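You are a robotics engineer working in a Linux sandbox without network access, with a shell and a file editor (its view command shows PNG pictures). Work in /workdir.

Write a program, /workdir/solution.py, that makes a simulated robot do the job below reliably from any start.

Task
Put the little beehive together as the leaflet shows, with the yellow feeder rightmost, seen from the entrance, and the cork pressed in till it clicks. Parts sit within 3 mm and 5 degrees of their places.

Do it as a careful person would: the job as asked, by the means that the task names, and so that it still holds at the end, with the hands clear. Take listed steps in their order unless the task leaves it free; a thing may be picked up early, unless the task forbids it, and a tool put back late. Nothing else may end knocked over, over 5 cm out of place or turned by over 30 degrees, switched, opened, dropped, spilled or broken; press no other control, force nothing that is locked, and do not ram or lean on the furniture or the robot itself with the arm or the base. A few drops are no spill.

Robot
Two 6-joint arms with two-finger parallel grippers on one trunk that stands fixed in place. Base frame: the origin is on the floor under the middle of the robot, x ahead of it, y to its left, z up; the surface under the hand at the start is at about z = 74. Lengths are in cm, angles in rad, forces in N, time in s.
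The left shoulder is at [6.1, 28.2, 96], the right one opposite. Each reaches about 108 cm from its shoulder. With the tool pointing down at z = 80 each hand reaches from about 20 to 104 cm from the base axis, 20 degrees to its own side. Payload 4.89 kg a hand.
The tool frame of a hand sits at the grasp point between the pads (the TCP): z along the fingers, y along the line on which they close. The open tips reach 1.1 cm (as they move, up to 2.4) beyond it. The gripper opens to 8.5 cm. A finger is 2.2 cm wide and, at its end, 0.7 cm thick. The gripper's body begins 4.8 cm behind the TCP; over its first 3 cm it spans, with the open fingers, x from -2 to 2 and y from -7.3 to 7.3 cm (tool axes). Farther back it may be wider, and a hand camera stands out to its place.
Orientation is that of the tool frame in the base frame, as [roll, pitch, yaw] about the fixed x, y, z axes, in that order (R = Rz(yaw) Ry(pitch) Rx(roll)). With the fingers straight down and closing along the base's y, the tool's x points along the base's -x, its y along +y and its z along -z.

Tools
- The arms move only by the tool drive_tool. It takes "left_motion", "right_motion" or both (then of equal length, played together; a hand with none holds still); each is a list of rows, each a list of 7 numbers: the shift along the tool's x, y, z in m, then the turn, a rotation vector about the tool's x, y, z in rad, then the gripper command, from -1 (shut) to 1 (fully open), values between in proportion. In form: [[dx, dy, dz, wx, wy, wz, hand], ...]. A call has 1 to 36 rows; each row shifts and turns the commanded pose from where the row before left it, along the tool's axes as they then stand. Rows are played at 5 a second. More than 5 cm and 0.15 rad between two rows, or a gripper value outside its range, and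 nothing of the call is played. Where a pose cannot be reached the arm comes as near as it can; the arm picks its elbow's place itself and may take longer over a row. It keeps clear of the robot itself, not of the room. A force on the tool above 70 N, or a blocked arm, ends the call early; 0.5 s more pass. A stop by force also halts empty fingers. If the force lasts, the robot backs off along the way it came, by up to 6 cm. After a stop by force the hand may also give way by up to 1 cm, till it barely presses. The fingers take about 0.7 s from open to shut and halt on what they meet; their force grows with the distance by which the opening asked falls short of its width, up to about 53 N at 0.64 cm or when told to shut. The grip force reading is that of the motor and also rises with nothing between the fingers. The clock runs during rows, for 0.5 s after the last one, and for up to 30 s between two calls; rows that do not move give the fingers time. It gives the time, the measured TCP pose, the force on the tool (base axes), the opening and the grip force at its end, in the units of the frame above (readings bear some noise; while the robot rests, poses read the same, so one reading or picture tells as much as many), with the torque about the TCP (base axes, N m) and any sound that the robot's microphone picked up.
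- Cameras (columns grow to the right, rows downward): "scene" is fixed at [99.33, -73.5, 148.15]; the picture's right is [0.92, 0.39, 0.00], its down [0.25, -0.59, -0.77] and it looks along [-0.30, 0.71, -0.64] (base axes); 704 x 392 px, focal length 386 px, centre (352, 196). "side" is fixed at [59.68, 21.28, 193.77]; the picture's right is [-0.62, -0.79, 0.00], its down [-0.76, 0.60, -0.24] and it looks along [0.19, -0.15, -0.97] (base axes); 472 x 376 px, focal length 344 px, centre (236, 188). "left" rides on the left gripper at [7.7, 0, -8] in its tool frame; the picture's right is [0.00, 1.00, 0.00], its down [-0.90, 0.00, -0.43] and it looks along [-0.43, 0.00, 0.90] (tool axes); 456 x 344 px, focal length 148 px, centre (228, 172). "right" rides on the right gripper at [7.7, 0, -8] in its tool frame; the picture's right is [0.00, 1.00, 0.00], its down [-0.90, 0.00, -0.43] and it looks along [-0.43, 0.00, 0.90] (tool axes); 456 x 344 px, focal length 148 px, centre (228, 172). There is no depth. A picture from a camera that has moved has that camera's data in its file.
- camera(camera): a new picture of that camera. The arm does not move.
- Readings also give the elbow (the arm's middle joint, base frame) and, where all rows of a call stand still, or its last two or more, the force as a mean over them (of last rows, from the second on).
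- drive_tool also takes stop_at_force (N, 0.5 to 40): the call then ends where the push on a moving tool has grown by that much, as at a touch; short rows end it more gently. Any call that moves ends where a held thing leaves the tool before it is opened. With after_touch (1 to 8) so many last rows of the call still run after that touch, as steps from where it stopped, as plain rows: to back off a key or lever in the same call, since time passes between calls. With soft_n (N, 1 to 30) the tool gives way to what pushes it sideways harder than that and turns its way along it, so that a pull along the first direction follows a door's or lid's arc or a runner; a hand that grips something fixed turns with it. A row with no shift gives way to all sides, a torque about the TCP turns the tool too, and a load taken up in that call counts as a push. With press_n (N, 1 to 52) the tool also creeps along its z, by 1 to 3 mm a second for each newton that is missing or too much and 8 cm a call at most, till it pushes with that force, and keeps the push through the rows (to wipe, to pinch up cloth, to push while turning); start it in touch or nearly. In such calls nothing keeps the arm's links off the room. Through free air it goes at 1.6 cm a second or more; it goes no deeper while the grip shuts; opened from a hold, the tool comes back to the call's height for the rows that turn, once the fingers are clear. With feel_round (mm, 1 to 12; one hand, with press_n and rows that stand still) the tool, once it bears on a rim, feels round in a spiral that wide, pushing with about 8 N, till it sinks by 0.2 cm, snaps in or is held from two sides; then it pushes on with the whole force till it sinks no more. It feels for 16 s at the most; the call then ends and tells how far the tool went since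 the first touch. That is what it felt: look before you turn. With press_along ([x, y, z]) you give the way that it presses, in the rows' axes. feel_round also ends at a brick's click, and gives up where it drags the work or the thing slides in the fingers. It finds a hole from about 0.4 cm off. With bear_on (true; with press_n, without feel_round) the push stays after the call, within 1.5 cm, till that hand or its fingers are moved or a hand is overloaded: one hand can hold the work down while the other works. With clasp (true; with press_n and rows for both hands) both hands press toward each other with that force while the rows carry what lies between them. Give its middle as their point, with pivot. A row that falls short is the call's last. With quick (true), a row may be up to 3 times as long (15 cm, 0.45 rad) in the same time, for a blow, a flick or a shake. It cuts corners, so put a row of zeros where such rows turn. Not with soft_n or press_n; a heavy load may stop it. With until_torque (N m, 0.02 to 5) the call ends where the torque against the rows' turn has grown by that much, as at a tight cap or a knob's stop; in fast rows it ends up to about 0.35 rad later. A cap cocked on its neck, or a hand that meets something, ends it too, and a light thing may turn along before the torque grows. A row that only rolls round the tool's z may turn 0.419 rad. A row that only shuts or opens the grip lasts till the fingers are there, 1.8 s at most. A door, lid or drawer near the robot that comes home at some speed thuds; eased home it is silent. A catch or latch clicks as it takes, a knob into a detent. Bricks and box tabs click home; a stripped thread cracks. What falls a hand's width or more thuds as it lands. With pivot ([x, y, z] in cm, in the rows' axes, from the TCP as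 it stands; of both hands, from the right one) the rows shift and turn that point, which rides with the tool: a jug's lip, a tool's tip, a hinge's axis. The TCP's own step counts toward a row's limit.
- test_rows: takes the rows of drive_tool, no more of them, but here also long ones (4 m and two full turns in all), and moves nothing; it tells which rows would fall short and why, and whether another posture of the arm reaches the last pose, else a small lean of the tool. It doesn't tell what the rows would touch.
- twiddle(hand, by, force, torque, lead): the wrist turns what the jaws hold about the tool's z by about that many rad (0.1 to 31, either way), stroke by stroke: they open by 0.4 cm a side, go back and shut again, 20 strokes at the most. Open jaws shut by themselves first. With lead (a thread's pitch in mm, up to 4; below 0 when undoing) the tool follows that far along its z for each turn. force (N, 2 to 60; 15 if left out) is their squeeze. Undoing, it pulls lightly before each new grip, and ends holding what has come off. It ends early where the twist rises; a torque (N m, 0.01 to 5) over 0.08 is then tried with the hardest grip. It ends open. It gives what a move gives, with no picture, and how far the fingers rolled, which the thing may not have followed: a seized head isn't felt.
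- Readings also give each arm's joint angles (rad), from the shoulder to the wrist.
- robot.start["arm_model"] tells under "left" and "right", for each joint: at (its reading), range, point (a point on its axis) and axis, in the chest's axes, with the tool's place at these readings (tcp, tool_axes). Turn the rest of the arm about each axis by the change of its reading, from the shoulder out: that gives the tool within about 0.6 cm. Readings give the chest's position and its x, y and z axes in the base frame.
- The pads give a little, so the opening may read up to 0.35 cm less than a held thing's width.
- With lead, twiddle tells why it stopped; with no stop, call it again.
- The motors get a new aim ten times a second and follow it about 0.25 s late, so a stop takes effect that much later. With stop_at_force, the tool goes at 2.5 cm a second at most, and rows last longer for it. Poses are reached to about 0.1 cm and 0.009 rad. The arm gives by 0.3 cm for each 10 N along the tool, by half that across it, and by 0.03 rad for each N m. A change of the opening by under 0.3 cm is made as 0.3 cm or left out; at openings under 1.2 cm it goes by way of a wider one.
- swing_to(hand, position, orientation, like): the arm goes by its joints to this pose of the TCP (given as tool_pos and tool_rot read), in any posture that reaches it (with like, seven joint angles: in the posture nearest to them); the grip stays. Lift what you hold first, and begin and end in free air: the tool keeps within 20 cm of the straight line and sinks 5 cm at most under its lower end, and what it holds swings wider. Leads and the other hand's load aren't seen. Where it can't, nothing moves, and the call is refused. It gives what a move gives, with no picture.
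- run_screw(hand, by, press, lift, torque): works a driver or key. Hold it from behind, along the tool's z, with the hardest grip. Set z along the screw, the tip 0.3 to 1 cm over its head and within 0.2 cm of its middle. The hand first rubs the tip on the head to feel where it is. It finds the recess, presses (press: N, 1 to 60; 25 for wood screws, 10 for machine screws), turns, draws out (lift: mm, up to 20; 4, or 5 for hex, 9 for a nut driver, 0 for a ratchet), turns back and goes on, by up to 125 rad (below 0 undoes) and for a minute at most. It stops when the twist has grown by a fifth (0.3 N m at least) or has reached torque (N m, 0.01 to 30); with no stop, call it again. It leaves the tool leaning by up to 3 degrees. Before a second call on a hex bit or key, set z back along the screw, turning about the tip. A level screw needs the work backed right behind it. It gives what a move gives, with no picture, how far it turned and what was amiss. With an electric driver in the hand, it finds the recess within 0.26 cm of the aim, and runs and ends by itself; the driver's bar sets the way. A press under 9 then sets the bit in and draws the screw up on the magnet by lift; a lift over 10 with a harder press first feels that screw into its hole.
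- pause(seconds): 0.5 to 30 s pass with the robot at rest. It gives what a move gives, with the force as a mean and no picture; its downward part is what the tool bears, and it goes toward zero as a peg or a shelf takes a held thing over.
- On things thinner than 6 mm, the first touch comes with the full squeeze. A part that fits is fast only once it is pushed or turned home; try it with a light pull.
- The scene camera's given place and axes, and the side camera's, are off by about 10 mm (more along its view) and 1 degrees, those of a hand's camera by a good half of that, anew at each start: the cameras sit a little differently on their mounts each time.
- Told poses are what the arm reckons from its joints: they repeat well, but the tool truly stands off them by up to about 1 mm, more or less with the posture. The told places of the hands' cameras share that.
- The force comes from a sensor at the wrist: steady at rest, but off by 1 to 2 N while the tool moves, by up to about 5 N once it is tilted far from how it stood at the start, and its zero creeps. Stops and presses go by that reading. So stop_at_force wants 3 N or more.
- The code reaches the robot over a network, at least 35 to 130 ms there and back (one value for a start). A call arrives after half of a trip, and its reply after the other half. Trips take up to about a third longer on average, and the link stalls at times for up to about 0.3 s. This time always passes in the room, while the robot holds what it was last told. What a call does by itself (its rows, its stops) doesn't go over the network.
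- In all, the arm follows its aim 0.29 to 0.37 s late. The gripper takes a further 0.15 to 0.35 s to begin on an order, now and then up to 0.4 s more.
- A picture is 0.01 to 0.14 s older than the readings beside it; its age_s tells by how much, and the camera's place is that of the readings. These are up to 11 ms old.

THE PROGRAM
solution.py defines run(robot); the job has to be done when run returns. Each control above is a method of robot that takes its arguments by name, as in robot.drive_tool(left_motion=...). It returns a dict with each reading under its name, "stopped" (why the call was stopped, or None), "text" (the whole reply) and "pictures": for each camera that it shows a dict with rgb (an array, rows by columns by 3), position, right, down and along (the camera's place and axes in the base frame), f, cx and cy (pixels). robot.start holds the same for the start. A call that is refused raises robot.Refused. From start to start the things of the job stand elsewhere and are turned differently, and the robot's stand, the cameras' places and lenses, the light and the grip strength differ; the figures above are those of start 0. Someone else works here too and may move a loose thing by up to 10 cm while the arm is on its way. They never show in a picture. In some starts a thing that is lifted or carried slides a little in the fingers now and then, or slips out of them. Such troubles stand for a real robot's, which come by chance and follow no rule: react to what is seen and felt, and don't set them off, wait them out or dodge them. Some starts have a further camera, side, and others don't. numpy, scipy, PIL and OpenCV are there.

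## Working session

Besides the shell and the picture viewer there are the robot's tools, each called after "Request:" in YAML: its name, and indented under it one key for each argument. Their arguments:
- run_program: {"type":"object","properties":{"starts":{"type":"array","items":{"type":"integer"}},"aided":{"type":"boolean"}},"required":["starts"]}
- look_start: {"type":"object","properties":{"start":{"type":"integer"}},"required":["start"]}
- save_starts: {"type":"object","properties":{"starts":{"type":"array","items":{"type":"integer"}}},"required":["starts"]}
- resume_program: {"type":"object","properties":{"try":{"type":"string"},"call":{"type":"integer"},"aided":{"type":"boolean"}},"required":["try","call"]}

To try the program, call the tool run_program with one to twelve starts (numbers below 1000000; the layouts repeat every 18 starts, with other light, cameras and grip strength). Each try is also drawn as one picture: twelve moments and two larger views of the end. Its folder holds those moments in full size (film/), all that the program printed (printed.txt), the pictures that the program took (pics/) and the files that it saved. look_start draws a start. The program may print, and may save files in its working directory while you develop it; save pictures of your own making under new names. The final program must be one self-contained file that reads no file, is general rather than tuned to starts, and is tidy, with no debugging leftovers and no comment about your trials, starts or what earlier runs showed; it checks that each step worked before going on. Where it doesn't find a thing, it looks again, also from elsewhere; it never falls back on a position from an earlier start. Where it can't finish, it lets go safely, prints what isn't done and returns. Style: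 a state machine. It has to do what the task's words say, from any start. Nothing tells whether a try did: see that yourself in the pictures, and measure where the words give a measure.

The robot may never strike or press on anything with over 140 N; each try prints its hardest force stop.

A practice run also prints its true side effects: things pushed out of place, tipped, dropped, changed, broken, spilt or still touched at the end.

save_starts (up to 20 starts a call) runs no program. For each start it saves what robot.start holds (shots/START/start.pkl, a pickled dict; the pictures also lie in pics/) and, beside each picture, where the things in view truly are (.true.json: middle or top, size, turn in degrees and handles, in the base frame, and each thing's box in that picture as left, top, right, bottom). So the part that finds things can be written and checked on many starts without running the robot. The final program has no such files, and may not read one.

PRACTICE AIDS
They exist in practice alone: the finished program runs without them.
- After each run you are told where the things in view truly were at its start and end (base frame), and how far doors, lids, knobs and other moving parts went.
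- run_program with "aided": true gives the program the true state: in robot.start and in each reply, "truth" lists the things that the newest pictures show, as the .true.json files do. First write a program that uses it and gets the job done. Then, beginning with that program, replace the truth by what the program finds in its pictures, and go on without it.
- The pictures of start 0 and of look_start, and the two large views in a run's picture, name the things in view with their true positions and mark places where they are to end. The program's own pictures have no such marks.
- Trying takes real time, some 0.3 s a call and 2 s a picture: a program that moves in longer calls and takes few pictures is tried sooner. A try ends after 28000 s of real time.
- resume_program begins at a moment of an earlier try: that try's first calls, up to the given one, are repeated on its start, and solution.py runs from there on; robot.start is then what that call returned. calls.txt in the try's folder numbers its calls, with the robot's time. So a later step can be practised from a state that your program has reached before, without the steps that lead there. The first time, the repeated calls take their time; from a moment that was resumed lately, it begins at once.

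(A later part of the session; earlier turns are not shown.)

```bash
cd /workdir && ls -la src dev && wc -l src/*.py
```

```text
dev:
total 3296
drwxr-xr-x 2 agent agent    4096 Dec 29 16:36 .
drwxr-xr-x 9 agent agent    4096 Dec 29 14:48 ..
-rw-r--r-- 1 agent agent     752 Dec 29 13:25 S.npy
-rw-r--r-- 1 agent agent     608 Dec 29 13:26 S2.npy
-rw-r--r-- 1 agent agent  162113 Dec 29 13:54 a.png
-rw-r--r-- 1 agent agent 1828107 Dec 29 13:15 b.png
-rw-r--r-- 1 agent agent    2253 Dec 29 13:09 ba.py
-rw-r--r-- 1 agent agent    1709 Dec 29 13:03 base0.py
-rw-r--r-- 1 agent agent    2465 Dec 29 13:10 base1.py
-rw-r--r-- 1 agent agent    1077 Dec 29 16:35 bias.py
-rw-r--r-- 1 agent agent 1087840 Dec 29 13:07 c.png
-rw-r--r-- 1 agent agent    1359 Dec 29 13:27 col.py
-rw-r--r-- 1 agent agent    1252 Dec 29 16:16 cork.py
-rw-r--r-- 1 agent agent     390 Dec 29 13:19 data.py
-rw-r--r-- 1 agent agent    5234 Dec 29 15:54 debug.py
-rw-r--r-- 1 agent agent   10167 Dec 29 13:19 dims.pkl
-rw-r--r-- 1 agent agent    5317 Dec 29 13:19 dims.py
-rw-r--r-- 1 agent agent    1097 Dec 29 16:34 drift.py
-rw-r--r-- 1 agent agent     359 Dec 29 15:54 ed.py
-rw-r--r-- 1 agent agent    4970 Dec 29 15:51 fl.py
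-rw-r--r-- 1 agent agent    1132 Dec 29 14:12 g0.txt
-rw-r--r-- 1 agent agent    1165 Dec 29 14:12 g1.txt
-rw-r--r-- 1 agent agent     591 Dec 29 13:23 gt.py
-rw-r--r-- 1 agent agent     809 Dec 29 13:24 gt2.py
-rw-r--r-- 1 agent agent    2127 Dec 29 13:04 kin.py
-rw-r--r-- 1 agent agent    2018 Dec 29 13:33 lib.py
-rw-r--r-- 1 agent agent     388 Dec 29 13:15 logs.py
-rw-r--r-- 1 agent agent     574 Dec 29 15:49 lows.py
-rwxr-xr-x 1 agent agent     258 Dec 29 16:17 mk.sh
-rw-r--r-- 1 agent agent    1379 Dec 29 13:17 overlay.py
-rw-r--r-- 1 agent agent    4466 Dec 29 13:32 pmodels.py
-rw-r--r-- 1 agent agent    1011 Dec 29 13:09 rect.py
-rw-r--r-- 1 agent agent     695 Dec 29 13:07 sheet.py
-rw-r--r-- 1 agent agent    2743 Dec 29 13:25 sil.py
-rw-r--r-- 1 agent agent    2922 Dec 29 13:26 sil2.py
-rw-r--r-- 1 agent agent    1087 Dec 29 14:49 sv.py
-rw-r--r-- 1 agent agent     571 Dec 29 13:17 t1.py
-rw-r--r-- 1 agent agent    1435 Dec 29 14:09 t10.py
-rw-r--r-- 1 agent agent    1019 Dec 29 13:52 t11.py
-rw-r--r-- 1 agent agent     575 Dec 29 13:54 t12.py
-rw-r--r-- 1 agent agent     999 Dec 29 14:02 t13.py
-rw-r--r-- 1 agent agent     380 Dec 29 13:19 t2.py
-rw-r--r-- 1 agent agent     490 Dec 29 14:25 t20.py
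-rw-r--r-- 1 agent agent     451 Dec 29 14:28 t21.py
-rw-r--r-- 1 agent agent     856 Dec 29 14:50 t22.py
-rw-r--r-- 1 agent agent     574 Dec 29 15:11 t23.py
-rw-r--r-- 1 agent agent     628 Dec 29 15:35 t24.py
-rw-r--r-- 1 agent agent     725 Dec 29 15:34 t25.py
-rw-r--r-- 1 agent agent     953 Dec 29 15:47 t26.py
-rw-r--r-- 1 agent agent    1155 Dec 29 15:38 t27.py
-rw-r--r-- 1 agent agent    1221 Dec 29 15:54 t28.py
-rw-r--r-- 1 agent agent     710 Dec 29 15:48 t29.py
-rw-r--r-- 1 agent agent     682 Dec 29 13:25 t3.py
-rw-r--r-- 1 agent agent    1318 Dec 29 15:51 t30.py
-rw-r--r-- 1 agent agent    1302 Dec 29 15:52 t31.py
-rw-r--r-- 1 agent agent     867 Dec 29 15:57 t32.py
-rw-r--r-- 1 agent agent    2085 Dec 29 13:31 t4.py
-rw-r--r-- 1 agent agent    1669 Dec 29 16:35 t40.py
-rw-r--r-- 1 agent agent    1048 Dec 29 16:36 t41.py
-rw-r--r-- 1 agent agent    1440 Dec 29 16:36 t42.py
-rw-r--r-- 1 agent agent     439 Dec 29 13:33 t5.py
-rw-r--r-- 1 agent agent    1607 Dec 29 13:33 t6.py
-rw-r--r-- 1 agent agent     558 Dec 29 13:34 t7.py
-rw-r--r-- 1 agent agent    1213 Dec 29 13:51 t8.py
-rw-r--r-- 1 agent agent     542 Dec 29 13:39 t9.py
-rw-r--r-- 1 agent agent    1118 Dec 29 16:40 test_cork.py
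-rw-r--r-- 1 agent agent     951 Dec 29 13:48 top.py
-rw-r--r-- 1 agent agent     794 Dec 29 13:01 truths.py

src:
total 116
drwxr-xr-x 2 agent agent  4096 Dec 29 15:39 .
drwxr-xr-x 9 agent agent  4096 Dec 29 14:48 ..
-rw-r--r-- 1 agent agent  2461 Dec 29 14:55 a_head.py
-rw-r--r-- 1 agent agent  6363 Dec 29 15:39 b_solids.py
-rw-r--r-- 1 agent agent  2591 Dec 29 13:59 c_gripper.py
-rw-r--r-- 1 agent agent 12160 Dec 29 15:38 d_view.py
-rw-r--r-- 1 agent agent 10039 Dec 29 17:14 e_parts.py
-rw-r--r-- 1 agent agent 12328 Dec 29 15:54 f_search.py
-rw-r--r-- 1 agent agent  7647 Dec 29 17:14 g_arm.py
-rw-r--r-- 1 agent agent 13590 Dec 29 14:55 h_plan.py
-rw-r--r-- 1 agent agent  7466 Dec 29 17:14 i_hand.py
-rw-r--r-- 1 agent agent 18105 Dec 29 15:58 j_machine.py
   93 src/a_head.py
  119 src/b_solids.py
   46 src/c_gripper.py
  233 src/d_view.py
  201 src/e_parts.py
  245 src/f_search.py
  132 src/g_arm.py
  249 src/h_plan.py
  156 src/i_hand.py
  372 src/j_machine.py
 1846 total
```

```bash
cd /workdir && cat src/a_*.py src/b_*.py src/c_*.py
```

```text
"""Assembles the little beehive with a two-armed robot.

The parts are found with the hand cameras by fitting solid models to the pictures.  A state machine
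then takes them one by one, in the leaflet's order, through find, grasp, carry, seat and check.
Lengths are in cm and angles in rad; a pose is a 4 x 4 matrix in the robot's base frame.
"""
import contextlib
import dataclasses
import enum
import functools
import itertools

import cv2
import numpy as np
from scipy.spatial import ConvexHull
from scipy.spatial.transform import Rotation

HANDS = ("left", "right")
UP = np.array([0.0, 0.0, 1.0])


# ---------------------------------------------------------------------------------------- poses

def shift(x=0.0, y=0.0, z=0.0):
    pose = np.eye(4)
    pose[:3, 3] = x, y, z
    return pose


def turn(x=0.0, y=0.0, z=0.0):
    """The pose of a rotation vector."""
    pose = np.eye(4)
    pose[:3, :3] = cv2.Rodrigues(np.array([x, y, z], float))[0]
    return pose


def upright(x, y, z, yaw):
    return shift(x, y, z) @ turn(z=yaw)


def tool_down(x, y, z, yaw=0.0, lean=0.0):
    """The tool pointing down, its camera behind it as seen along yaw, its fingers leaning ahead by lean."""
    return upright(x, y, z, yaw) @ turn(y=np.pi - lean)


def pose_of(position, axes):
    pose = shift(*position)
    pose[:3, :3] = Rotation.from_matrix(np.transpose(axes)).as_matrix()
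    return pose


def inverse(pose):
    out = np.eye(4)
    out[:3, :3] = pose[:3, :3].T
    out[:3, 3] = -pose[:3, :3].T @ pose[:3, 3]
    return out


def carried(pose, points):
    return points @ pose[:3, :3].T + pose[:3, 3]


def rotation_vector(pose):
    return Rotation.from_matrix(pose[:3, :3]).as_rotvec()


def yaw_of(pose):
    return np.arctan2(pose[1, 0] - pose[0, 1], pose[0, 0] + pose[1, 1])


def tilt_of(pose):
    return np.arccos(np.clip(pose[2, 2], -1, 1))


def apart(a, b):
    """Distance and angle between two poses."""
    return np.linalg.norm(a[:3, 3] - b[:3, 3]), np.linalg.norm(rotation_vector(inverse(a) @ b))


def blend(a, b, share):
    """The pose that lies this share of the straight way from a to b."""
    pose = a @ turn(*share * rotation_vector(inverse(a) @ b))
    pose[:3, 3] = a[:3, 3] + share * (b[:3, 3] - a[:3, 3])
    return pose


def wrapped(angle, period=2 * np.pi):
    return (angle + period / 2) % period - period / 2


def unit(vectors):
    return vectors / np.maximum(np.linalg.norm(vectors, axis=-1, keepdims=True), 1e-9)


# --------------------------------------------------------------------------------------- solids

PAINTS = {  # red, green and blue of a face that looks up
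    "unknown": (100, 100, 100), "green": (97, 117, 93), "pine": (238, 205, 145), "cedar": (205, 144, 85),
    "blue": (120, 162, 190), "white": (225, 221, 203), "mint": (135, 158, 122), "slate": (173, 173, 167),
    "red": (222, 98, 80), "yellow": (245, 228, 95), "ochre": (215, 172, 35), "honey": (250, 205, 90), "brood": (122, 72, 20),
    "wire": (101, 103, 91), "black": (45, 42, 38)}
PAINT = {name: number for number, name in enumerate(PAINTS)}
COLOURS = np.array(list(PAINTS.values()), float)


def box(x0, x1, y0, y1, z0, z1):
    return np.array(list(itertools.product((x0, x1), (y0, y1), (z0, z1))), float)


def prism(outline, axis, low, high):
    """An outline in the two other axes, drawn out along this axis."""
    return np.vstack([np.insert(np.array(outline, float), axis, end, axis=1) for end in (low, high)])


def ring(half_x, half_y, outline):
    """Four mitred walls round a rectangle; the outline is in (distance outward, height)."""
    out, z = np.array(outline, float).T
    corner = {(sx, sy): np.c_[sx * (half_x + out), sy * (half_y + out), z] for sx in (-1, 1) for sy in (-1, 1)}
    return [np.vstack([corner[a], corner[b]]) for a, b in
            (((-1, -1), (1, -1)), ((-1, 1), (1, 1)), ((-1, -1), (-1, 1)), ((1, -1), (1, 1)))]


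def lathe(*circles, sides=20):
    angles = np.arange(sides) * 2 * np.pi / sides
    return np.vstack([np.c_[r * np.cos(angles), r * np.sin(angles), np.full(sides, z)] for r, z in circles])


def mirrored(solid, x=False, y=False):
    return [solid * [sx, sy, 1] for sx in ((1, -1) if x else (1,)) for sy in ((1, -1) if y else (1,))]


class Model:
    """A rigid shape made of painted convex solids, with points along its edges."""

    def __init__(self, **solids_by_paint):
        painted = [(PAINT[paint], solid) for paint, solids in solids_by_paint.items() for solid in solids]
        self.paints = np.array([paint for paint, _ in painted])
        faces, points, directions = [], [], []
        for _, solid in painted:
            planes = ConvexHull(solid).equations
            planes = planes[np.unique(planes.round(4) + 0.0, axis=0, return_index=True)[1]]
            faces.append(planes)
            on_face = np.abs(solid @ planes[:, :3].T + planes[:, 3]) < 1e-3
            for a, b in itertools.combinations(range(len(solid)), 2):
                if (on_face[a] & on_face[b]).sum() >= 2:
                    count = int(np.linalg.norm(solid[b] - solid[a]) / 0.3) + 1
                    points.append(solid[a] + np.outer((np.arange(count) + 0.5) / count, solid[b] - solid[a]))
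                    directions.append(np.tile(unit(solid[b] - solid[a]), (count, 1)))
        self.planes = np.tile(np.float32([0, 0, 0, -1e3]), (len(faces), max(map(len, faces)), 1))
        for row, planes in zip(self.planes, faces):
            row[:len(planes)] = planes
        points, directions = np.vstack(points), np.vstack(directions)
        self.low, self.high = points.min(axis=0), points.max(axis=0)
        self.middle = (self.low + self.high) / 2
        self.radius = np.linalg.norm(self.high - self.middle)
        once = np.unique(points.round(2) + 0.0, axis=0, return_index=True)[1]
        once = once[self._is_edge(points[once], directions[once])]
        self.points, self.directions = points[once], directions[once]

    def _is_edge(self, points, directions):
        """False for seams that are buried or lie in a flat face of one paint."""
        u = unit(np.cross(directions, [0.31, 0.53, 0.79]))
        v = np.cross(directions, u)
        around = []
        for angle in np.arange(16) * np.pi / 8:
            gaps = self._gaps(points + 0.02 * (np.cos(angle) * u + np.sin(angle) * v))
            around.append(np.where(gaps.min(axis=1) < 1e-4, self.paints[gaps.argmin(axis=1)], -1))
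        around = np.array(around)
        filled = (around >= 0).sum(axis=0)
        one_paint = ((around == around.max(axis=0)) | (around < 0)).all(axis=0)
        return (filled < 16) & ~((filled == 8) & one_paint)

    def _gaps(self, points):
        return (np.einsum("nk,spk->nsp", points.astype(np.float32), self.planes[..., :3], optimize=True)
                + self.planes[..., 3]).max(axis=2)

    def distance(self, points):
        """About how far the points lie outside the shape; below zero inside."""
        return self._gaps(points).min(axis=1)

    def cast(self, origin, rays):
        """For each unit ray: how far it goes, and the paint and normal of the face that it meets."""
        solids, faces = self.planes.shape[:2]
        normals = self.planes[..., :3].reshape(-1, 3)
        slope = (normals @ rays.T.astype(np.float32)).reshape(solids, faces, -1)
        slope[np.abs(slope) < 1e-9] = 1e-9
        reach = -(self.planes @ np.r_[origin, 1].astype(np.float32))[..., None] / slope
        entering = np.where(slope < 0, reach, -np.inf)
        enter = entering.max(axis=1)
        enter[(enter > np.where(slope > 0, reach, np.inf).min(axis=1)) | (enter < 0)] = np.inf
        solid, each = enter.argmin(axis=0), np.arange(len(rays))
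        face = entering[solid, :, each].argmax(axis=1)
        return enter[solid, each], self.paints[solid], self.planes[solid, face, :3]


def cast(things, origin, rays):
    """Follows unit rays among (model, pose) pairs: depth, paint, normal and the number of the thing met."""
    depth, paint = np.full(len(rays), np.inf), np.zeros(len(rays), int)
    normal, met = np.tile(UP, (len(rays), 1)), np.full(len(rays), -1)
    for number, (model, pose) in enumerate(things):
        start, local = (origin - pose[:3, 3]) @ pose[:3, :3], rays @ pose[:3, :3]
        ends = (np.array([model.low - 0.05, model.high + 0.05]) - start)[:, None] / (local + 1e-12)
        enter, leave = ends.min(axis=0).max(axis=1), ends.max(axis=0).min(axis=1)
        near = np.flatnonzero((enter < leave) & (leave > 0) & (enter < depth))
        if len(near):
            reach, paints, normals = model.cast(start, local[near])
            nearer = reach < depth[near]
            near = near[nearer]
            depth[near], paint[near], met[near] = reach[nearer], paints[nearer], number
            normal[near] = normals[nearer] @ pose[:3, :3].T
    return depth, paint, normal, met


# -------------------------------------------------------------------------------------- gripper

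FULL_OPENING = 8.5
CAMERA_MOUNT = shift(7.7, 0, -8.0) @ turn(y=-0.4456) @ turn(z=np.pi / 2)


def tip_length(opening):
    """How far the finger tips reach beyond the TCP; the fingers swing on a parallelogram."""
    return np.sqrt(5.715 ** 2 - (opening / 2 - 0.49) ** 2) - 3.23


def link(a, b, radius, half_width):
    """A flat bar with rounded ends between two (y, z) points."""
    rim = radius * np.array([[np.cos(k * np.pi / 4), np.sin(k * np.pi / 4)] for k in range(8)])
    outline = np.vstack([rim + a, rim + b])
    return prism(outline[ConvexHull(outline).vertices], 0, -half_width, half_width)


def finger_solids(opening):
    """The solids of both fingers and their links, in the tool frame."""
    y, z = opening / 2, tip_length(opening)
    inner, outer = np.array([y + 0.78, z - 4.46]), np.array([y + 2.57, z - 5.11])
    swing = np.arctan2(3.76, 4.3) - np.arctan2(y - 0.49, z + 3.23)
    knuckle = np.array([3.06, -8.31]) + 3.18 * np.array([np.cos(swing - 0.13), np.sin(swing - 0.13)])
    one = [prism([(y, z), (y + 0.7, z), (y + 0.75, z - 3.75), (y, z - 3.75)], 0, -1.1, 1.1),
           prism([(y + 0.7, z - 0.55), (y + 1.32, z - 1.6), (y + 1.34, z - 3.75), (y + 0.7, z - 3.75)], 0, -0.75, 0.75),
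           link(inner, outer, 0.6, 1.35), link(outer, knuckle, 0.6, 1.35),
           link(inner, (1.27, -7.66), 0.65, 1.95), link(knuckle, (3.06, -8.31), 0.6, 1.0)]
    return [solid for part in one for solid in mirrored(part, y=True)]


PALM = [box(-1.9, 1.9, -2.0, 2.0, -8.0, -4.8), lathe((3.0, -7.0), (3.75, -8.5), (3.75, -15.0), sides=12)]
FITTINGS = [box(-5.3, -3.5, -1.5, 1.5, -12.0, -8.3), carried(CAMERA_MOUNT, box(-1.9, 1.9, -1.9, 1.9, -2.8, 0.6)),
            box(3.5, 8.0, -0.6, 0.6, -12.5, -10.0)]
FINGER_OUTLINE = np.array([  # straight stretches of the open gripper's outline on one side, as its camera sees it
    [(-1.013, -4.241, -2.593), (-1.047, -4.260, 0.424)], [(-0.707, -4.266, 0.940), (0.627, -4.240, 0.897)],
    [(0.736, -5.566, -0.521), (0.729, -5.585, -2.323)], [(1.231, -7.379, -4.156), (1.231, -7.230, -5.346)],
    [(0.718, -6.153, -3.268), (0.723, -6.649, -3.453)], [(1.043, -0.813, -4.984), (1.053, -1.401, -4.988)],
    [(1.040, -0.123, -5.161), (1.040, -0.627, -5.025)], [(0.764, -1.686, -5.114), (0.765, -1.975, -5.251)],
    [(0.799, -2.038, -5.313), (0.744, -2.274, -5.485)], [(1.760, -3.851, -5.793), (1.776, -3.373, -6.350)]])


@functools.cache
def gripper(opening):
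    return Model(black=finger_solids(opening) + PALM + FITTINGS)
```

```bash
cd /workdir && cat src/d_*.py src/e_*.py
```

```text
# ------------------------------------------------------------------------------------- pictures

class View:
    """A picture with its camera's pose and the pixels that the gripper doesn't cover."""

    def __init__(self, picture, pose, clear=None, gain=1.0):
        self.image = cv2.GaussianBlur(np.asarray(picture["rgb"], np.float32), (0, 0), 0.6)
        self.pose = pose
        self.focal = picture["f"]
        self.centre = np.array([picture["cx"], picture["cy"]]) - 0.5
        self.clear = np.ones(self.image.shape[:2], np.uint8) if clear is None else clear
        self.paints = COLOURS * gain    # as they look to this camera, in this light
        self.carrying = []              # the (model, pose) of what the hand held

    @property
    def eye(self):
        return self.pose[:3, 3]

    def project(self, points):
        local = (points - self.eye) @ self.pose[:3, :3]
        return np.where(local[..., 2:] > 0.5, self.focal * local[..., :2] / np.maximum(local[..., 2:], 0.5)
                        + self.centre, -1e4)

    def rays(self, pixels):
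        flat = (pixels - self.centre) / self.focal
        return unit(np.c_[flat, np.ones(len(flat))]) @ self.pose[:3, :3].T

    def sees(self, pixels):
        rows, columns = self.clear.shape
        u, v = np.moveaxis(np.rint(pixels).astype(int), -1, 0)
        inside = (u >= 2) & (u < columns - 2) & (v >= 2) & (v < rows - 2)
        return inside & (self.clear[np.clip(v, 0, rows - 1), np.clip(u, 0, columns - 1)] > 0)

    def colours(self, pixels):
        """The colours at a two-dimensional array of pixels."""
        return cv2.remap(self.image, pixels.astype(np.float32), None, cv2.INTER_CUBIC, borderMode=cv2.BORDER_REPLICATE)


def camera_pose(picture):
    return pose_of(picture["position"], [picture["right"], picture["down"], picture["along"]])


def clear_of_gripper(picture, mount, opening):
    """The mask of the pixels that the hand's own gripper leaves free."""
    view = View(picture, mount)
    covered = np.zeros_like(view.clear)
    for solid in finger_solids(opening) + PALM:
        pixels = view.project(solid)
        pixels = pixels[pixels[:, 0] > -1e4].astype(np.int32)
        cv2.fillConvexPoly(covered, cv2.convexHull(pixels), 1)
    return 1 - cv2.dilate(covered, cv2.getStructuringElement(cv2.MORPH_ELLIPSE, (7, 7)))


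def weighted_chroma(change):
    """A change of log colour, with its hue part stressed: shadows alter that part least."""
    return 2.0 * change - change.mean(axis=-1, keepdims=True)


@dataclasses.dataclass
class Marks:
    """Points on a model's visible edges, and where the picture has fitting edges across them."""
    view: View
    points: np.ndarray      # in the fitted frame
    pixels: np.ndarray
    normals: np.ndarray
    weights: np.ndarray
    contrast: np.ndarray    # the expected change of colour along the normal; zero where unknown
    offsets: np.ndarray = None
    strengths: np.ndarray = None

    def search(self, reach):
        """Finds up to four edges within so many pixels of each mark."""
        steps = np.arange(-reach - 1.5, reach + 1.6, 0.5)
        line = self.pixels[:, None] + steps[:, None] * self.normals[:, None]
        along = (self.normals @ [[0, 1], [-1, 0]])[:, None]
        colours = sum(self.view.colours(line + side * along) for side in (-1, 0, 1)) / 3
        level = colours[:, np.abs(steps) <= 4].mean(axis=1, keepdims=True)
        level = 0.6 * level + 0.4 * level.mean(axis=2, keepdims=True) + 8
        change = weighted_chroma((colours[:, 3:] - colours[:, :-3]) / level)
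        known = self.contrast.any(axis=1)[:, None]
        score = np.where(known, np.einsum("nsc,nc->ns", change, self.contrast), np.linalg.norm(change, axis=2))
        before, here, after = score[:, :-2], score[:, 1:-1], score[:, 2:]
        peak = (here > before) & (here >= after) & (here > 0.03) & self.view.sees(line[:, 2:-3])
        offsets = steps[2:-3] + 0.25 + 0.25 * (after - before) / np.maximum(2 * here - before - after, 1e-6)
        strengths = np.where(peak, here ** 2 / (here ** 2 + 0.11 ** 2), 0)
        best = np.argsort(-strengths, axis=1)[:, :4]
        self.offsets = np.take_along_axis(np.where(peak, offsets, 0), best, axis=1)
        self.strengths = np.take_along_axis(strengths, best, axis=1)
        return self

    def moves(self, pose):
        """How far each mark lies along its normal when the model is at this pose."""
        return ((self.view.project(carried(pose, self.points)) - self.pixels) * self.normals).sum(axis=1)

    def slopes(self, pose):
        """The change of moves with small shifts and turns in the model's own axes."""
        base = self.moves(pose)
        return np.stack([(self.moves(pose @ nudge(1e-3 * axis)) - base) / 1e-3 for axis in np.eye(6)], axis=1)


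def nudge(six):
    return shift(*six[:3]) @ turn(*six[3:])


def edge_marks(view, group, pose, others):
    """Marks the edges that a group of (model, place) pairs ought to show at this pose among the others."""
    things = [(model, pose @ place) for model, place in group] + others + view.carrying
    own = np.vstack([carried(place, model.points) for model, place in group])
    directions = np.vstack([model.directions @ (pose @ place)[:3, :3].T for model, place in group])
    points = carried(pose, own)
    pixels = view.project(points)
    kept = np.flatnonzero(view.sees(pixels))
    sight = points[kept] - view.eye
    kept = kept[cast(things, view.eye, unit(sight))[0] > np.linalg.norm(sight, axis=1) - 0.03]
    pixels = pixels[kept]
    run = (view.project(points[kept] + 0.01 * directions[kept]) - pixels) * 30
    normals = unit(run) @ [[0, 1], [-1, 0]]
    beside = pixels + np.array([-1.7, -0.45, 0.45, 1.7])[:, None, None] * normals
    _, paint, facing, _ = cast(things, view.eye, view.rays(beside.reshape(-1, 2)))
    paint, facing = paint.reshape(4, -1), facing.reshape(4, -1, 3)
    shade = np.log(np.minimum(view.paints[paint] * (0.55 + 0.45 * np.maximum(facing[..., 2:], 0)), 255))
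    contrast = weighted_chroma(shade[2] - shade[1])
    size = np.linalg.norm(contrast, axis=1)
    unknown = (paint[1:3] == PAINT["unknown"]).any(axis=0)
    alone = (np.abs(shade[0] - shade[1]).max(axis=1) < 0.15) & (np.abs(shade[3] - shade[2]).max(axis=1) < 0.15)
    weights = (np.minimum(np.linalg.norm(run, axis=1), 4) * np.where(alone, 1, 0.35)
               * np.where(unknown, 0.6, np.clip(2 * size - 0.4, 0, 1)))
    good = weights > 0.1
    return Marks(view, own[kept][good], pixels[good], normals[good], weights[good],
                 (unit(contrast) * ~unknown[:, None])[good])


@dataclasses.dataclass
class Fit:
    pose: np.ndarray
    match: float = 0.0      # the share of the expected edges that the pictures show
    extent: float = 0.0     # about how many pixels long those edges are


def agreement(offsets, strengths, moves, width):
    return strengths * np.exp(-0.5 * ((offsets - moves[..., None]) / width) ** 2)


def balanced(weights, slopes):
    """Shares in which the short edges that fix one way across the table count as much as the long ones."""
    grip = weights[:, None] * np.abs(slopes[:, :2])
    shares = (grip / (grip.sum(axis=0) + 0.1 * grip.sum())).sum(axis=1) + 1e-9
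    return shares / shares.sum()


def best_jump(marks, pose, leeway, reach):
    """The nudge within the leeway that lays most marks on edges, by a narrowing random search."""
    slopes = np.vstack([m.slopes(pose) for m in marks])
    offsets, strengths, weights = (np.concatenate([getattr(m, name) for m in marks])
                                   for name in ("offsets", "strengths", "weights"))
    chance = np.random.default_rng(0)
    some = chance.choice(len(weights), 200, p=balanced(weights, slopes))
    steps = np.arange(-reach - 2, reach + 2.1, 0.25)
    span = np.minimum(leeway, reach / (np.sqrt((slopes[some] ** 2).mean(axis=0)) + 1e-6))
    best = np.zeros((1, 6))
    for count, share in ((2500, 1), (1200, 0.3), (800, 0.1)):
        table = agreement(offsets[some], strengths[some], steps[:, None], 0.8 + share * reach / 8).max(axis=2)
        tries = np.vstack([best, best[chance.integers(len(best), size=count)]
                           + share * span * chance.uniform(-1, 1, (count, 6))])
        rows = np.clip(np.rint((tries @ slopes[some].T - steps[0]) * 4).astype(int), 0, len(steps) - 1)
        score = table[rows, np.arange(len(some))].mean(axis=1) - 0.01 * ((tries / (leeway + 1e-9)) ** 2).sum(axis=1)
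        best = tries[np.argsort(-score)[:12]]
    return best[0]


def settle(marks, pose, prior, leeway):
    """Robust least squares of the marks on their edges, held toward the prior pose."""
    offsets, strengths, weights = (np.concatenate([getattr(m, name) for m in marks])
                                   for name in ("offsets", "strengths", "weights"))
    slopes = np.vstack([m.slopes(pose) for m in marks])
    stiffness = np.diag(1 / (leeway + 1e-5) ** 2)
    for width in (1.3, 1.0, 0.8, 0.6, 0.6, 0.6):
        moves = np.concatenate([m.moves(pose) for m in marks])
        agree = agreement(offsets, strengths, moves, width)
        misses = offsets[np.arange(len(moves)), agree.argmax(axis=1)] - moves
        trust = weights * agree.max(axis=1) / 2
        away = inverse(prior) @ pose
        normal = slopes.T @ (trust[:, None] * slopes) + stiffness
        pull = slopes.T @ (trust * misses) - stiffness @ np.r_[away[:3, 3], rotation_vector(away)]
        pose = pose @ nudge(np.linalg.solve(normal, pull))
    return Fit(pose, balanced(weights, slopes) @ agreement(offsets, strengths, moves, 0.9).max(axis=1), weights.sum())


def align(mark, guess, leeway, reaches):
    """Lays the marks that mark(pose) gives on the pictures' edges, searching ever fewer pixels round them."""
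    leeway = np.array(leeway, float)
    result = Fit(guess)
    for reach in reaches:
        marks = [m.search(reach) for m in mark(result.pose) if len(m.points)]
        if sum(len(m.points) for m in marks) < 8:
            return Fit(guess)
        jump = best_jump(marks, result.pose, leeway, reach) if reach > 3 else np.zeros(6)
        result = settle(marks, result.pose @ nudge(jump), guess, leeway)
    return result


def fit(views, group, guess, others, leeway, reaches=(8, 3)):
    """Fits the group's pose to the views.  leeway: three shifts and three turns, in the group's axes."""
    return align(lambda pose: [edge_marks(view, group, pose, others) for view in views], guess, leeway, reaches)


def track(views, group, guess, others, tight, *wider):
    """A fit within the tight leeway, unless one of the wider (leeway, margin) matches better by its margin."""
    options = [(fit(views, group, guess, others, tight, (3, 2)), 0)]
    options += [(fit(views, group, guess, others, leeway, (12, 5, 2)), margin) for leeway, margin in wider]
    return max(options, key=lambda each: each[0].match - each[1])[0]


def mount_error(pictures):
    """How a hand's camera sits off its told place, from the outline of the open gripper in its pictures."""
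    view = View(dict(pictures[0], rgb=np.mean([picture["rgb"] for picture in pictures], axis=0)), np.eye(4))
    lines = carried(inverse(CAMERA_MOUNT), np.vstack([FINGER_OUTLINE, FINGER_OUTLINE[:, ::-1] * [1, -1, 1]]))
    runs = np.repeat(lines[:, 1] - lines[:, 0], 8, axis=0)
    points = np.repeat(lines[:, 0], 8, axis=0) + runs * np.tile(np.arange(0.5, 8) / 8, len(lines))[:, None]

    def mark(pose):
        pixels = view.project(carried(pose, points))
        normals = unit(view.project(carried(pose, points + 0.01 * runs)) - pixels) @ [[0, 1], [-1, 0]]
        seen = view.sees(pixels + [0, 3])
        return [Marks(view, points[seen], pixels[seen], normals[seen], np.full(seen.sum(), 4.0),
                      unit(np.ones_like(points[seen])))]

    guesses = [align(mark, shift(*offset), (1, 1, 1, 0.012, 0.012, 0.012), (16, 6, 3))
               for offset in itertools.product((-0.8, 0, 0.8), (-0.8, 0, 0.8), (-1.5, -0.75, 0, 0.75, 1.5))]
    best = max(guesses, key=lambda guess: guess.match)
    found = align(mark, shift(*best.pose[:3, 3]), (1, 1, 1, 0.02, 0.02, 0.02), (8, 4, 2, 2))
    return inverse(found.pose), found.match


# ---------------------------------------------------------------------------------------- parts
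# A part's frame has its origin in the middle of its underside and x along the hive's long side.
# The entrance looks toward -y, so that +x is to the right for one who stands before it.

TABLE_HEIGHT = 74.0
TABLE = (Model(green=[box(30, 150, -100, 100, -3, 0)]), shift(z=TABLE_HEIGHT))
SPIGOT = 0.55           # how deep a tier sits in the collar of the one below
SLOTS = np.array([-1.5, -0.5, 0.5, 1.5])
SLOT_PITCH, RACK_PITCH = 3.5, 4.3
LUG_DEPTH = 0.8         # from a box's rim down to the tops of its frames


def wall(*outline):
    return ring(7.6, 5.8, outline)


def collar(height):
    return wall((0.58, height - SPIGOT), (1.2, height - SPIGOT), (1.2, height), (0.81, height))


def lining(height):
    return wall((0, 0), (0.58, 0), (0.58, height - SPIGOT), (0, height - SPIGOT))


def cladding(height):
    return wall((0.58, 0.5), (1.2, 0.5), (1.2, height - SPIGOT), (0.58, height - SPIGOT)) + collar(height)


def notched_rails(pitch, end, bottom, ledge):
    """Two rails along x, each with five teeth between which four frames hang."""
    solids = mirrored(box(-end, end, 5.1, 5.8, bottom, ledge), y=True)
    for middle in pitch * np.arange(-2, 3):
        corners = np.array([(sign * (pitch / 2 - notch) + middle, z) for sign in (-1, 1)
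                            for notch, z in ((0.92, ledge), (1.48, ledge + 1.02))])
        corners[np.abs(corners[:, 0]) > 2 * pitch, 0] = np.sign(middle) * end
        solids += mirrored(prism(corners, 1, 5.1, 5.8), y=True)
    return solids


def floor_model():
    solids = [box(-7.6, 7.6, -5.8, 5.8, 0, 1.2), box(-3.6, 3.6, -7, -5.8, 0, 1.2), box(-5, 5, -10, -7, 0, 1.2)]
    for front, *rest in (wall((0, 0), (1.2, 0), (1.2, 3.8 - SPIGOT), (0, 3.8 - SPIGOT)), collar(3.8)):
        solids += rest + mirrored(np.maximum(front, [3.6, -np.inf, -np.inf]), x=True)
    for y in (-7.45, -5.7):
        solids += mirrored(box(2.05, 3.6, y, y + 0.35, 1.2, 1.8), x=True)
    return Model(cedar=solids)


def box_model(height, paint):
    return Model(pine=lining(height) + notched_rails(SLOT_PITCH, 7.6, height - 3, height - 2),
                 **{paint: cladding(height)})


def frame_model(height, paint, comb):
    bars = [box(-0.9, 0.9, -5.7, 5.7, height - 1.2, height), box(-0.9, 0.9, -4.7, 4.7, 0, 0.4)]
    bars += mirrored(box(-0.9, 0.9, 4.3, 4.7, 0.4, height - 1.2), y=True)
    return Model(**{paint: bars, comb: [box(-0.77, 0.77, -4.3, 4.3, 0.4, height - 1.2)]})


def feeder_model():
    trough, rim = (ring(0.65, 4.4, [(0, low), (0.25, low), (0.25, high), (0, high)])
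                   for low, high in ((0, 9.7), (9.7, 9.8)))
    return Model(ochre=trough + [box(-0.65, 0.65, -4.4, 4.4, 0, 0.4)],
                 yellow=rim + mirrored(box(-0.9, 0.9, 4.65, 5.7, 8.6, 9.8), y=True))


def cover_model():
    circle = np.array([(np.cos(angle), np.sin(angle)) for angle in np.arange(17) * np.pi / 8])
    rim = circle / np.abs(circle).max(axis=1, keepdims=True) * [7.6, 5.8]
    plate = [prism(np.vstack([1.1 * circle[k:k + 2], rim[k:k + 2]]), 2, 0.3, 1.0) for k in range(16)]
    return Model(cedar=plate, pine=lining(3.0), mint=cladding(3.0))


def roof_model():
    slope = prism([(0, 3.71), (0.86, 3.71), (9.6, 1.29), (9.55, 0.97), (0, 3.39)], 1, -7.6, 7.6)
    return Model(slate=mirrored(slope, x=True), cedar=[box(-0.88, 0.88, -7.55, 7.55, 3.7, 5.4)],
                 white=[prism([(-8.8, 0.5), (8.8, 0.5), (8.8, 1.15), (0, 3.39), (-8.8, 1.15)], 1, -7, 7)],
                 pine=[box(-8.18, 8.18, -6.38, 6.38, 0, 0.5)])


def rack_model(ledge, **frames):
    solids = [box(-8.77, 8.77, -6.38, 6.38, 0, 0.8)] + notched_rails(RACK_PITCH, 8.77, 0.8, ledge)
    solids += mirrored(box(-8.77, 8.77, 5.8, 6.38, 0.8, ledge + 0.57), y=True)
    painted = {"cedar": solids}
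    for part, (half, low, high) in {"bar": (5.7, ledge, ledge + 1.2), "comb": (4.7, 1.6, ledge)}.items():
        if part in frames:
            painted.setdefault(frames[part], []).extend(box(x - 0.9, x + 0.9, -half, half, low, high)
                                                        for x in RACK_PITCH * SLOTS)
    return Model(**painted)


@dataclasses.dataclass(eq=False)
class Pinch:
    """A place where the fingers can take a part."""
    tips: np.ndarray    # the pose between their tips: they close along its x, and its z points toward the wrist
    width: float
    openings: tuple     # for going down over it, the preferred one first
    drawback: float = 0.0
    leans: tuple = tuple(np.radians(np.arange(-50, 51, 10)))    # about the line on which they close


def turning_pinches(height, pinches):
    """These pinches at a slant, from above and from below: they give a fallen part a quarter turn."""
    return [Pinch(flip @ pinch.tips, pinch.width, pinch.openings, 2.0, (-np.pi / 4, np.pi / 4))
            for pinch in pinches for flip in (np.eye(4), shift(z=height) @ turn(x=np.pi))]


def wall_pinches(height, depth, long_wall=1.2):
    ends = [Pinch(shift(side * 8.2, y, height - depth), 1.2, (3.0, 2.0), abs(y) / 5)
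            for side in (-1, 1) for y in (-3.3, 0, 3.3)]
    return ends + [Pinch(upright(x, side * (7 - long_wall / 2), height - depth, np.pi / 2), long_wall,
                         (long_wall + 1.8, long_wall + 0.8), abs(x) / 5 + 0.7 * (long_wall - 1.2))
                   for side in (-1, 1) for x in (-3.5, 0, 3.5)]


def box_pinches(height):
    return wall_pinches(height, 2.9, long_wall=1.9) + turning_pinches(height, wall_pinches(height, 1.7))


def frame_pinches(height):
    """By the top bar; and for a frame that lies flat, by a lug or, if it is low enough, from top to bottom."""
    bar = [Pinch(shift(0, y, height - depth), 1.8, (3.4, 2.8, 2.2), abs(y) / 5 + 1.5 - depth)
           for depth in (1.5, 1.0) for y in (-3.6, 3.6, -1.8, 1.8, 0)]
    flat = []
    for face, end in itertools.product((-1, 1), repeat=2):
        on_table = shift(-0.8 * face) @ turn(y=face * np.pi / 2)
        flat += [Pinch(shift(0, end * (4.92 + 1.1 * np.cos(lean)), height - 0.6) @ on_table @ shift(z=1.1 * np.sin(lean))
                       @ turn(x=-end * lean), 1.2, (3.0, 2.2), 4 + 2 * lean, (0,)) for lean in (0.3, 0.45, 0.6)]
        if height < FULL_OPENING - 1.5:
            flat.append(Pinch(shift(0, end * 2.5, height / 2) @ on_table, height, (height + 1.6, height + 0.8), 0, (-0.8, 0.8)))
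    return bar + turning_pinches(height, bar[:2]) + flat


def block_pinches():
    ends = [Pinch(shift(0, y, 0.15), 7.0, (8.4,)) for y in (-0.35, 0.35)]
    return [Pinch(upright(x, 0, 0.75 - abs(x) / 7, np.pi / 2), 1.2, (3.0, 2.0), abs(x) / 2)
            for x in (-2.6, 0, 2.6)] + turning_pinches(1.95, ends)


def cork_pinches():
    headings = [turn(z=angle) for angle in np.arange(8) * np.pi / 8]
    aside = [Pinch(heading @ shift(0, y, 0.15), 3.0, (5.0, 4.0)) for heading in headings for y in (-0.5, 0.5)]
    return [Pinch(heading @ shift(z=1.1), 3.0, (5.0, 4.0), leans=Pinch.leans[2:-2])
            for heading in headings] + turning_pinches(2.1, aside)


@dataclasses.dataclass(eq=False)
class Kind:
    name: str
    model: Model
    pinches: list = ()
    symmetry: int = 2       # in how many ways, turned about the vertical, it looks the same
    levels: tuple = (0.0,)  # how far above the table it may stand or hang
    loaded: Model = None    # how a rack looks with its frames

    @property
    def looks(self):
        return [self.model] + [self.loaded] * bool(self.loaded)


FRAME_LEVELS = (0.0, 0.8, 1.6)
FLOOR = Kind("floor", floor_model(), [pinch for pinch in wall_pinches(3.8, 2.2) if pinch.tips[1, 3] > -6], symmetry=1)
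BLOCK = Kind("entrance block", Model(red=[box(-3.5, 3.5, -0.6, 0.6, 0.7, 1.95)]
                                     + mirrored(box(1.2, 3.5, -0.6, 0.6, 0, 0.7), x=True)), block_pinches())
DEEP_BOX = Kind("deep box", box_model(11.6, "blue"), box_pinches(11.6))
DEEP_FRAME = Kind("deep frame", frame_model(9.8, "cedar", "brood"), frame_pinches(9.8), levels=FRAME_LEVELS)
FEEDER = Kind("feeder", feeder_model(), frame_pinches(9.8), levels=FRAME_LEVELS)
EXCLUDER = Kind("queen excluder", Model(pine=lining(3.0) + cladding(3.0), wire=[box(-7.6, 7.6, -5.8, 5.8, 0.2, 0.58)]),
                wall_pinches(3.0, 2.0))
SHALLOW_BOX = Kind("shallow box", box_model(8.4, "white"), box_pinches(8.4))
SHALLOW_FRAME = Kind("shallow frame", frame_model(6.6, "pine", "honey"), frame_pinches(6.6), levels=FRAME_LEVELS)
COVER = Kind("inner cover", cover_model(), wall_pinches(3.0, 1.7))
CORK = Kind("cork", Model(pine=[lathe((1.38, 2.1), (1.5, 1.98), (1.5, 0.95)), lathe((1.06, 0.95), (0.97, 0))]),
            cork_pinches(), symmetry=16)
ROOF = Kind("roof", roof_model(), [Pinch(shift(0, y, 3.9), 1.8, (3.6,), abs(y) / 4) for y in (-3, 0, 3)])
DEEP_RACK = Kind("deep rack", rack_model(10.2), loaded=rack_model(10.2, bar="cedar", comb="brood"))
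SHALLOW_RACK = Kind("shallow rack", rack_model(7.0), loaded=rack_model(7.0, bar="pine", comb="honey"))
RACK_OF = {DEEP_FRAME: DEEP_RACK, FEEDER: DEEP_RACK, SHALLOW_FRAME: SHALLOW_RACK}
TIERS = (FLOOR, DEEP_BOX, EXCLUDER, SHALLOW_BOX, COVER, ROOF)
INVENTORY = {ROOF: 1, DEEP_BOX: 1, SHALLOW_BOX: 1, EXCLUDER: 1, COVER: 1, FLOOR: 1, DEEP_RACK: 1,
             SHALLOW_RACK: 1, DEEP_FRAME: 3, FEEDER: 1, SHALLOW_FRAME: 4, BLOCK: 1, CORK: 1}


def hive_steps():
    """The leaflet's steps after the floor: each part's kind and its place in the floor's frame."""
    steps, level = [(BLOCK, shift(0, -6.4, 1.2))], 3.8 - SPIGOT
    for tier, frames in ((DEEP_BOX, [DEEP_FRAME] * 3 + [FEEDER]), (EXCLUDER, []),
                         (SHALLOW_BOX, [SHALLOW_FRAME] * 4), (COVER, []), (ROOF, [])):
        top = level + tier.model.high[2]
        steps.append((tier, shift(z=level)))
        steps += [(frame, shift(x, 0, top - LUG_DEPTH - frame.model.high[2]))
                  for frame, x in zip(frames, SLOT_PITCH * SLOTS)]
        if tier is COVER:
            steps.append((CORK, shift(z=level + 0.05)))
        level = top - SPIGOT
    return steps


STEPS = hive_steps()
```

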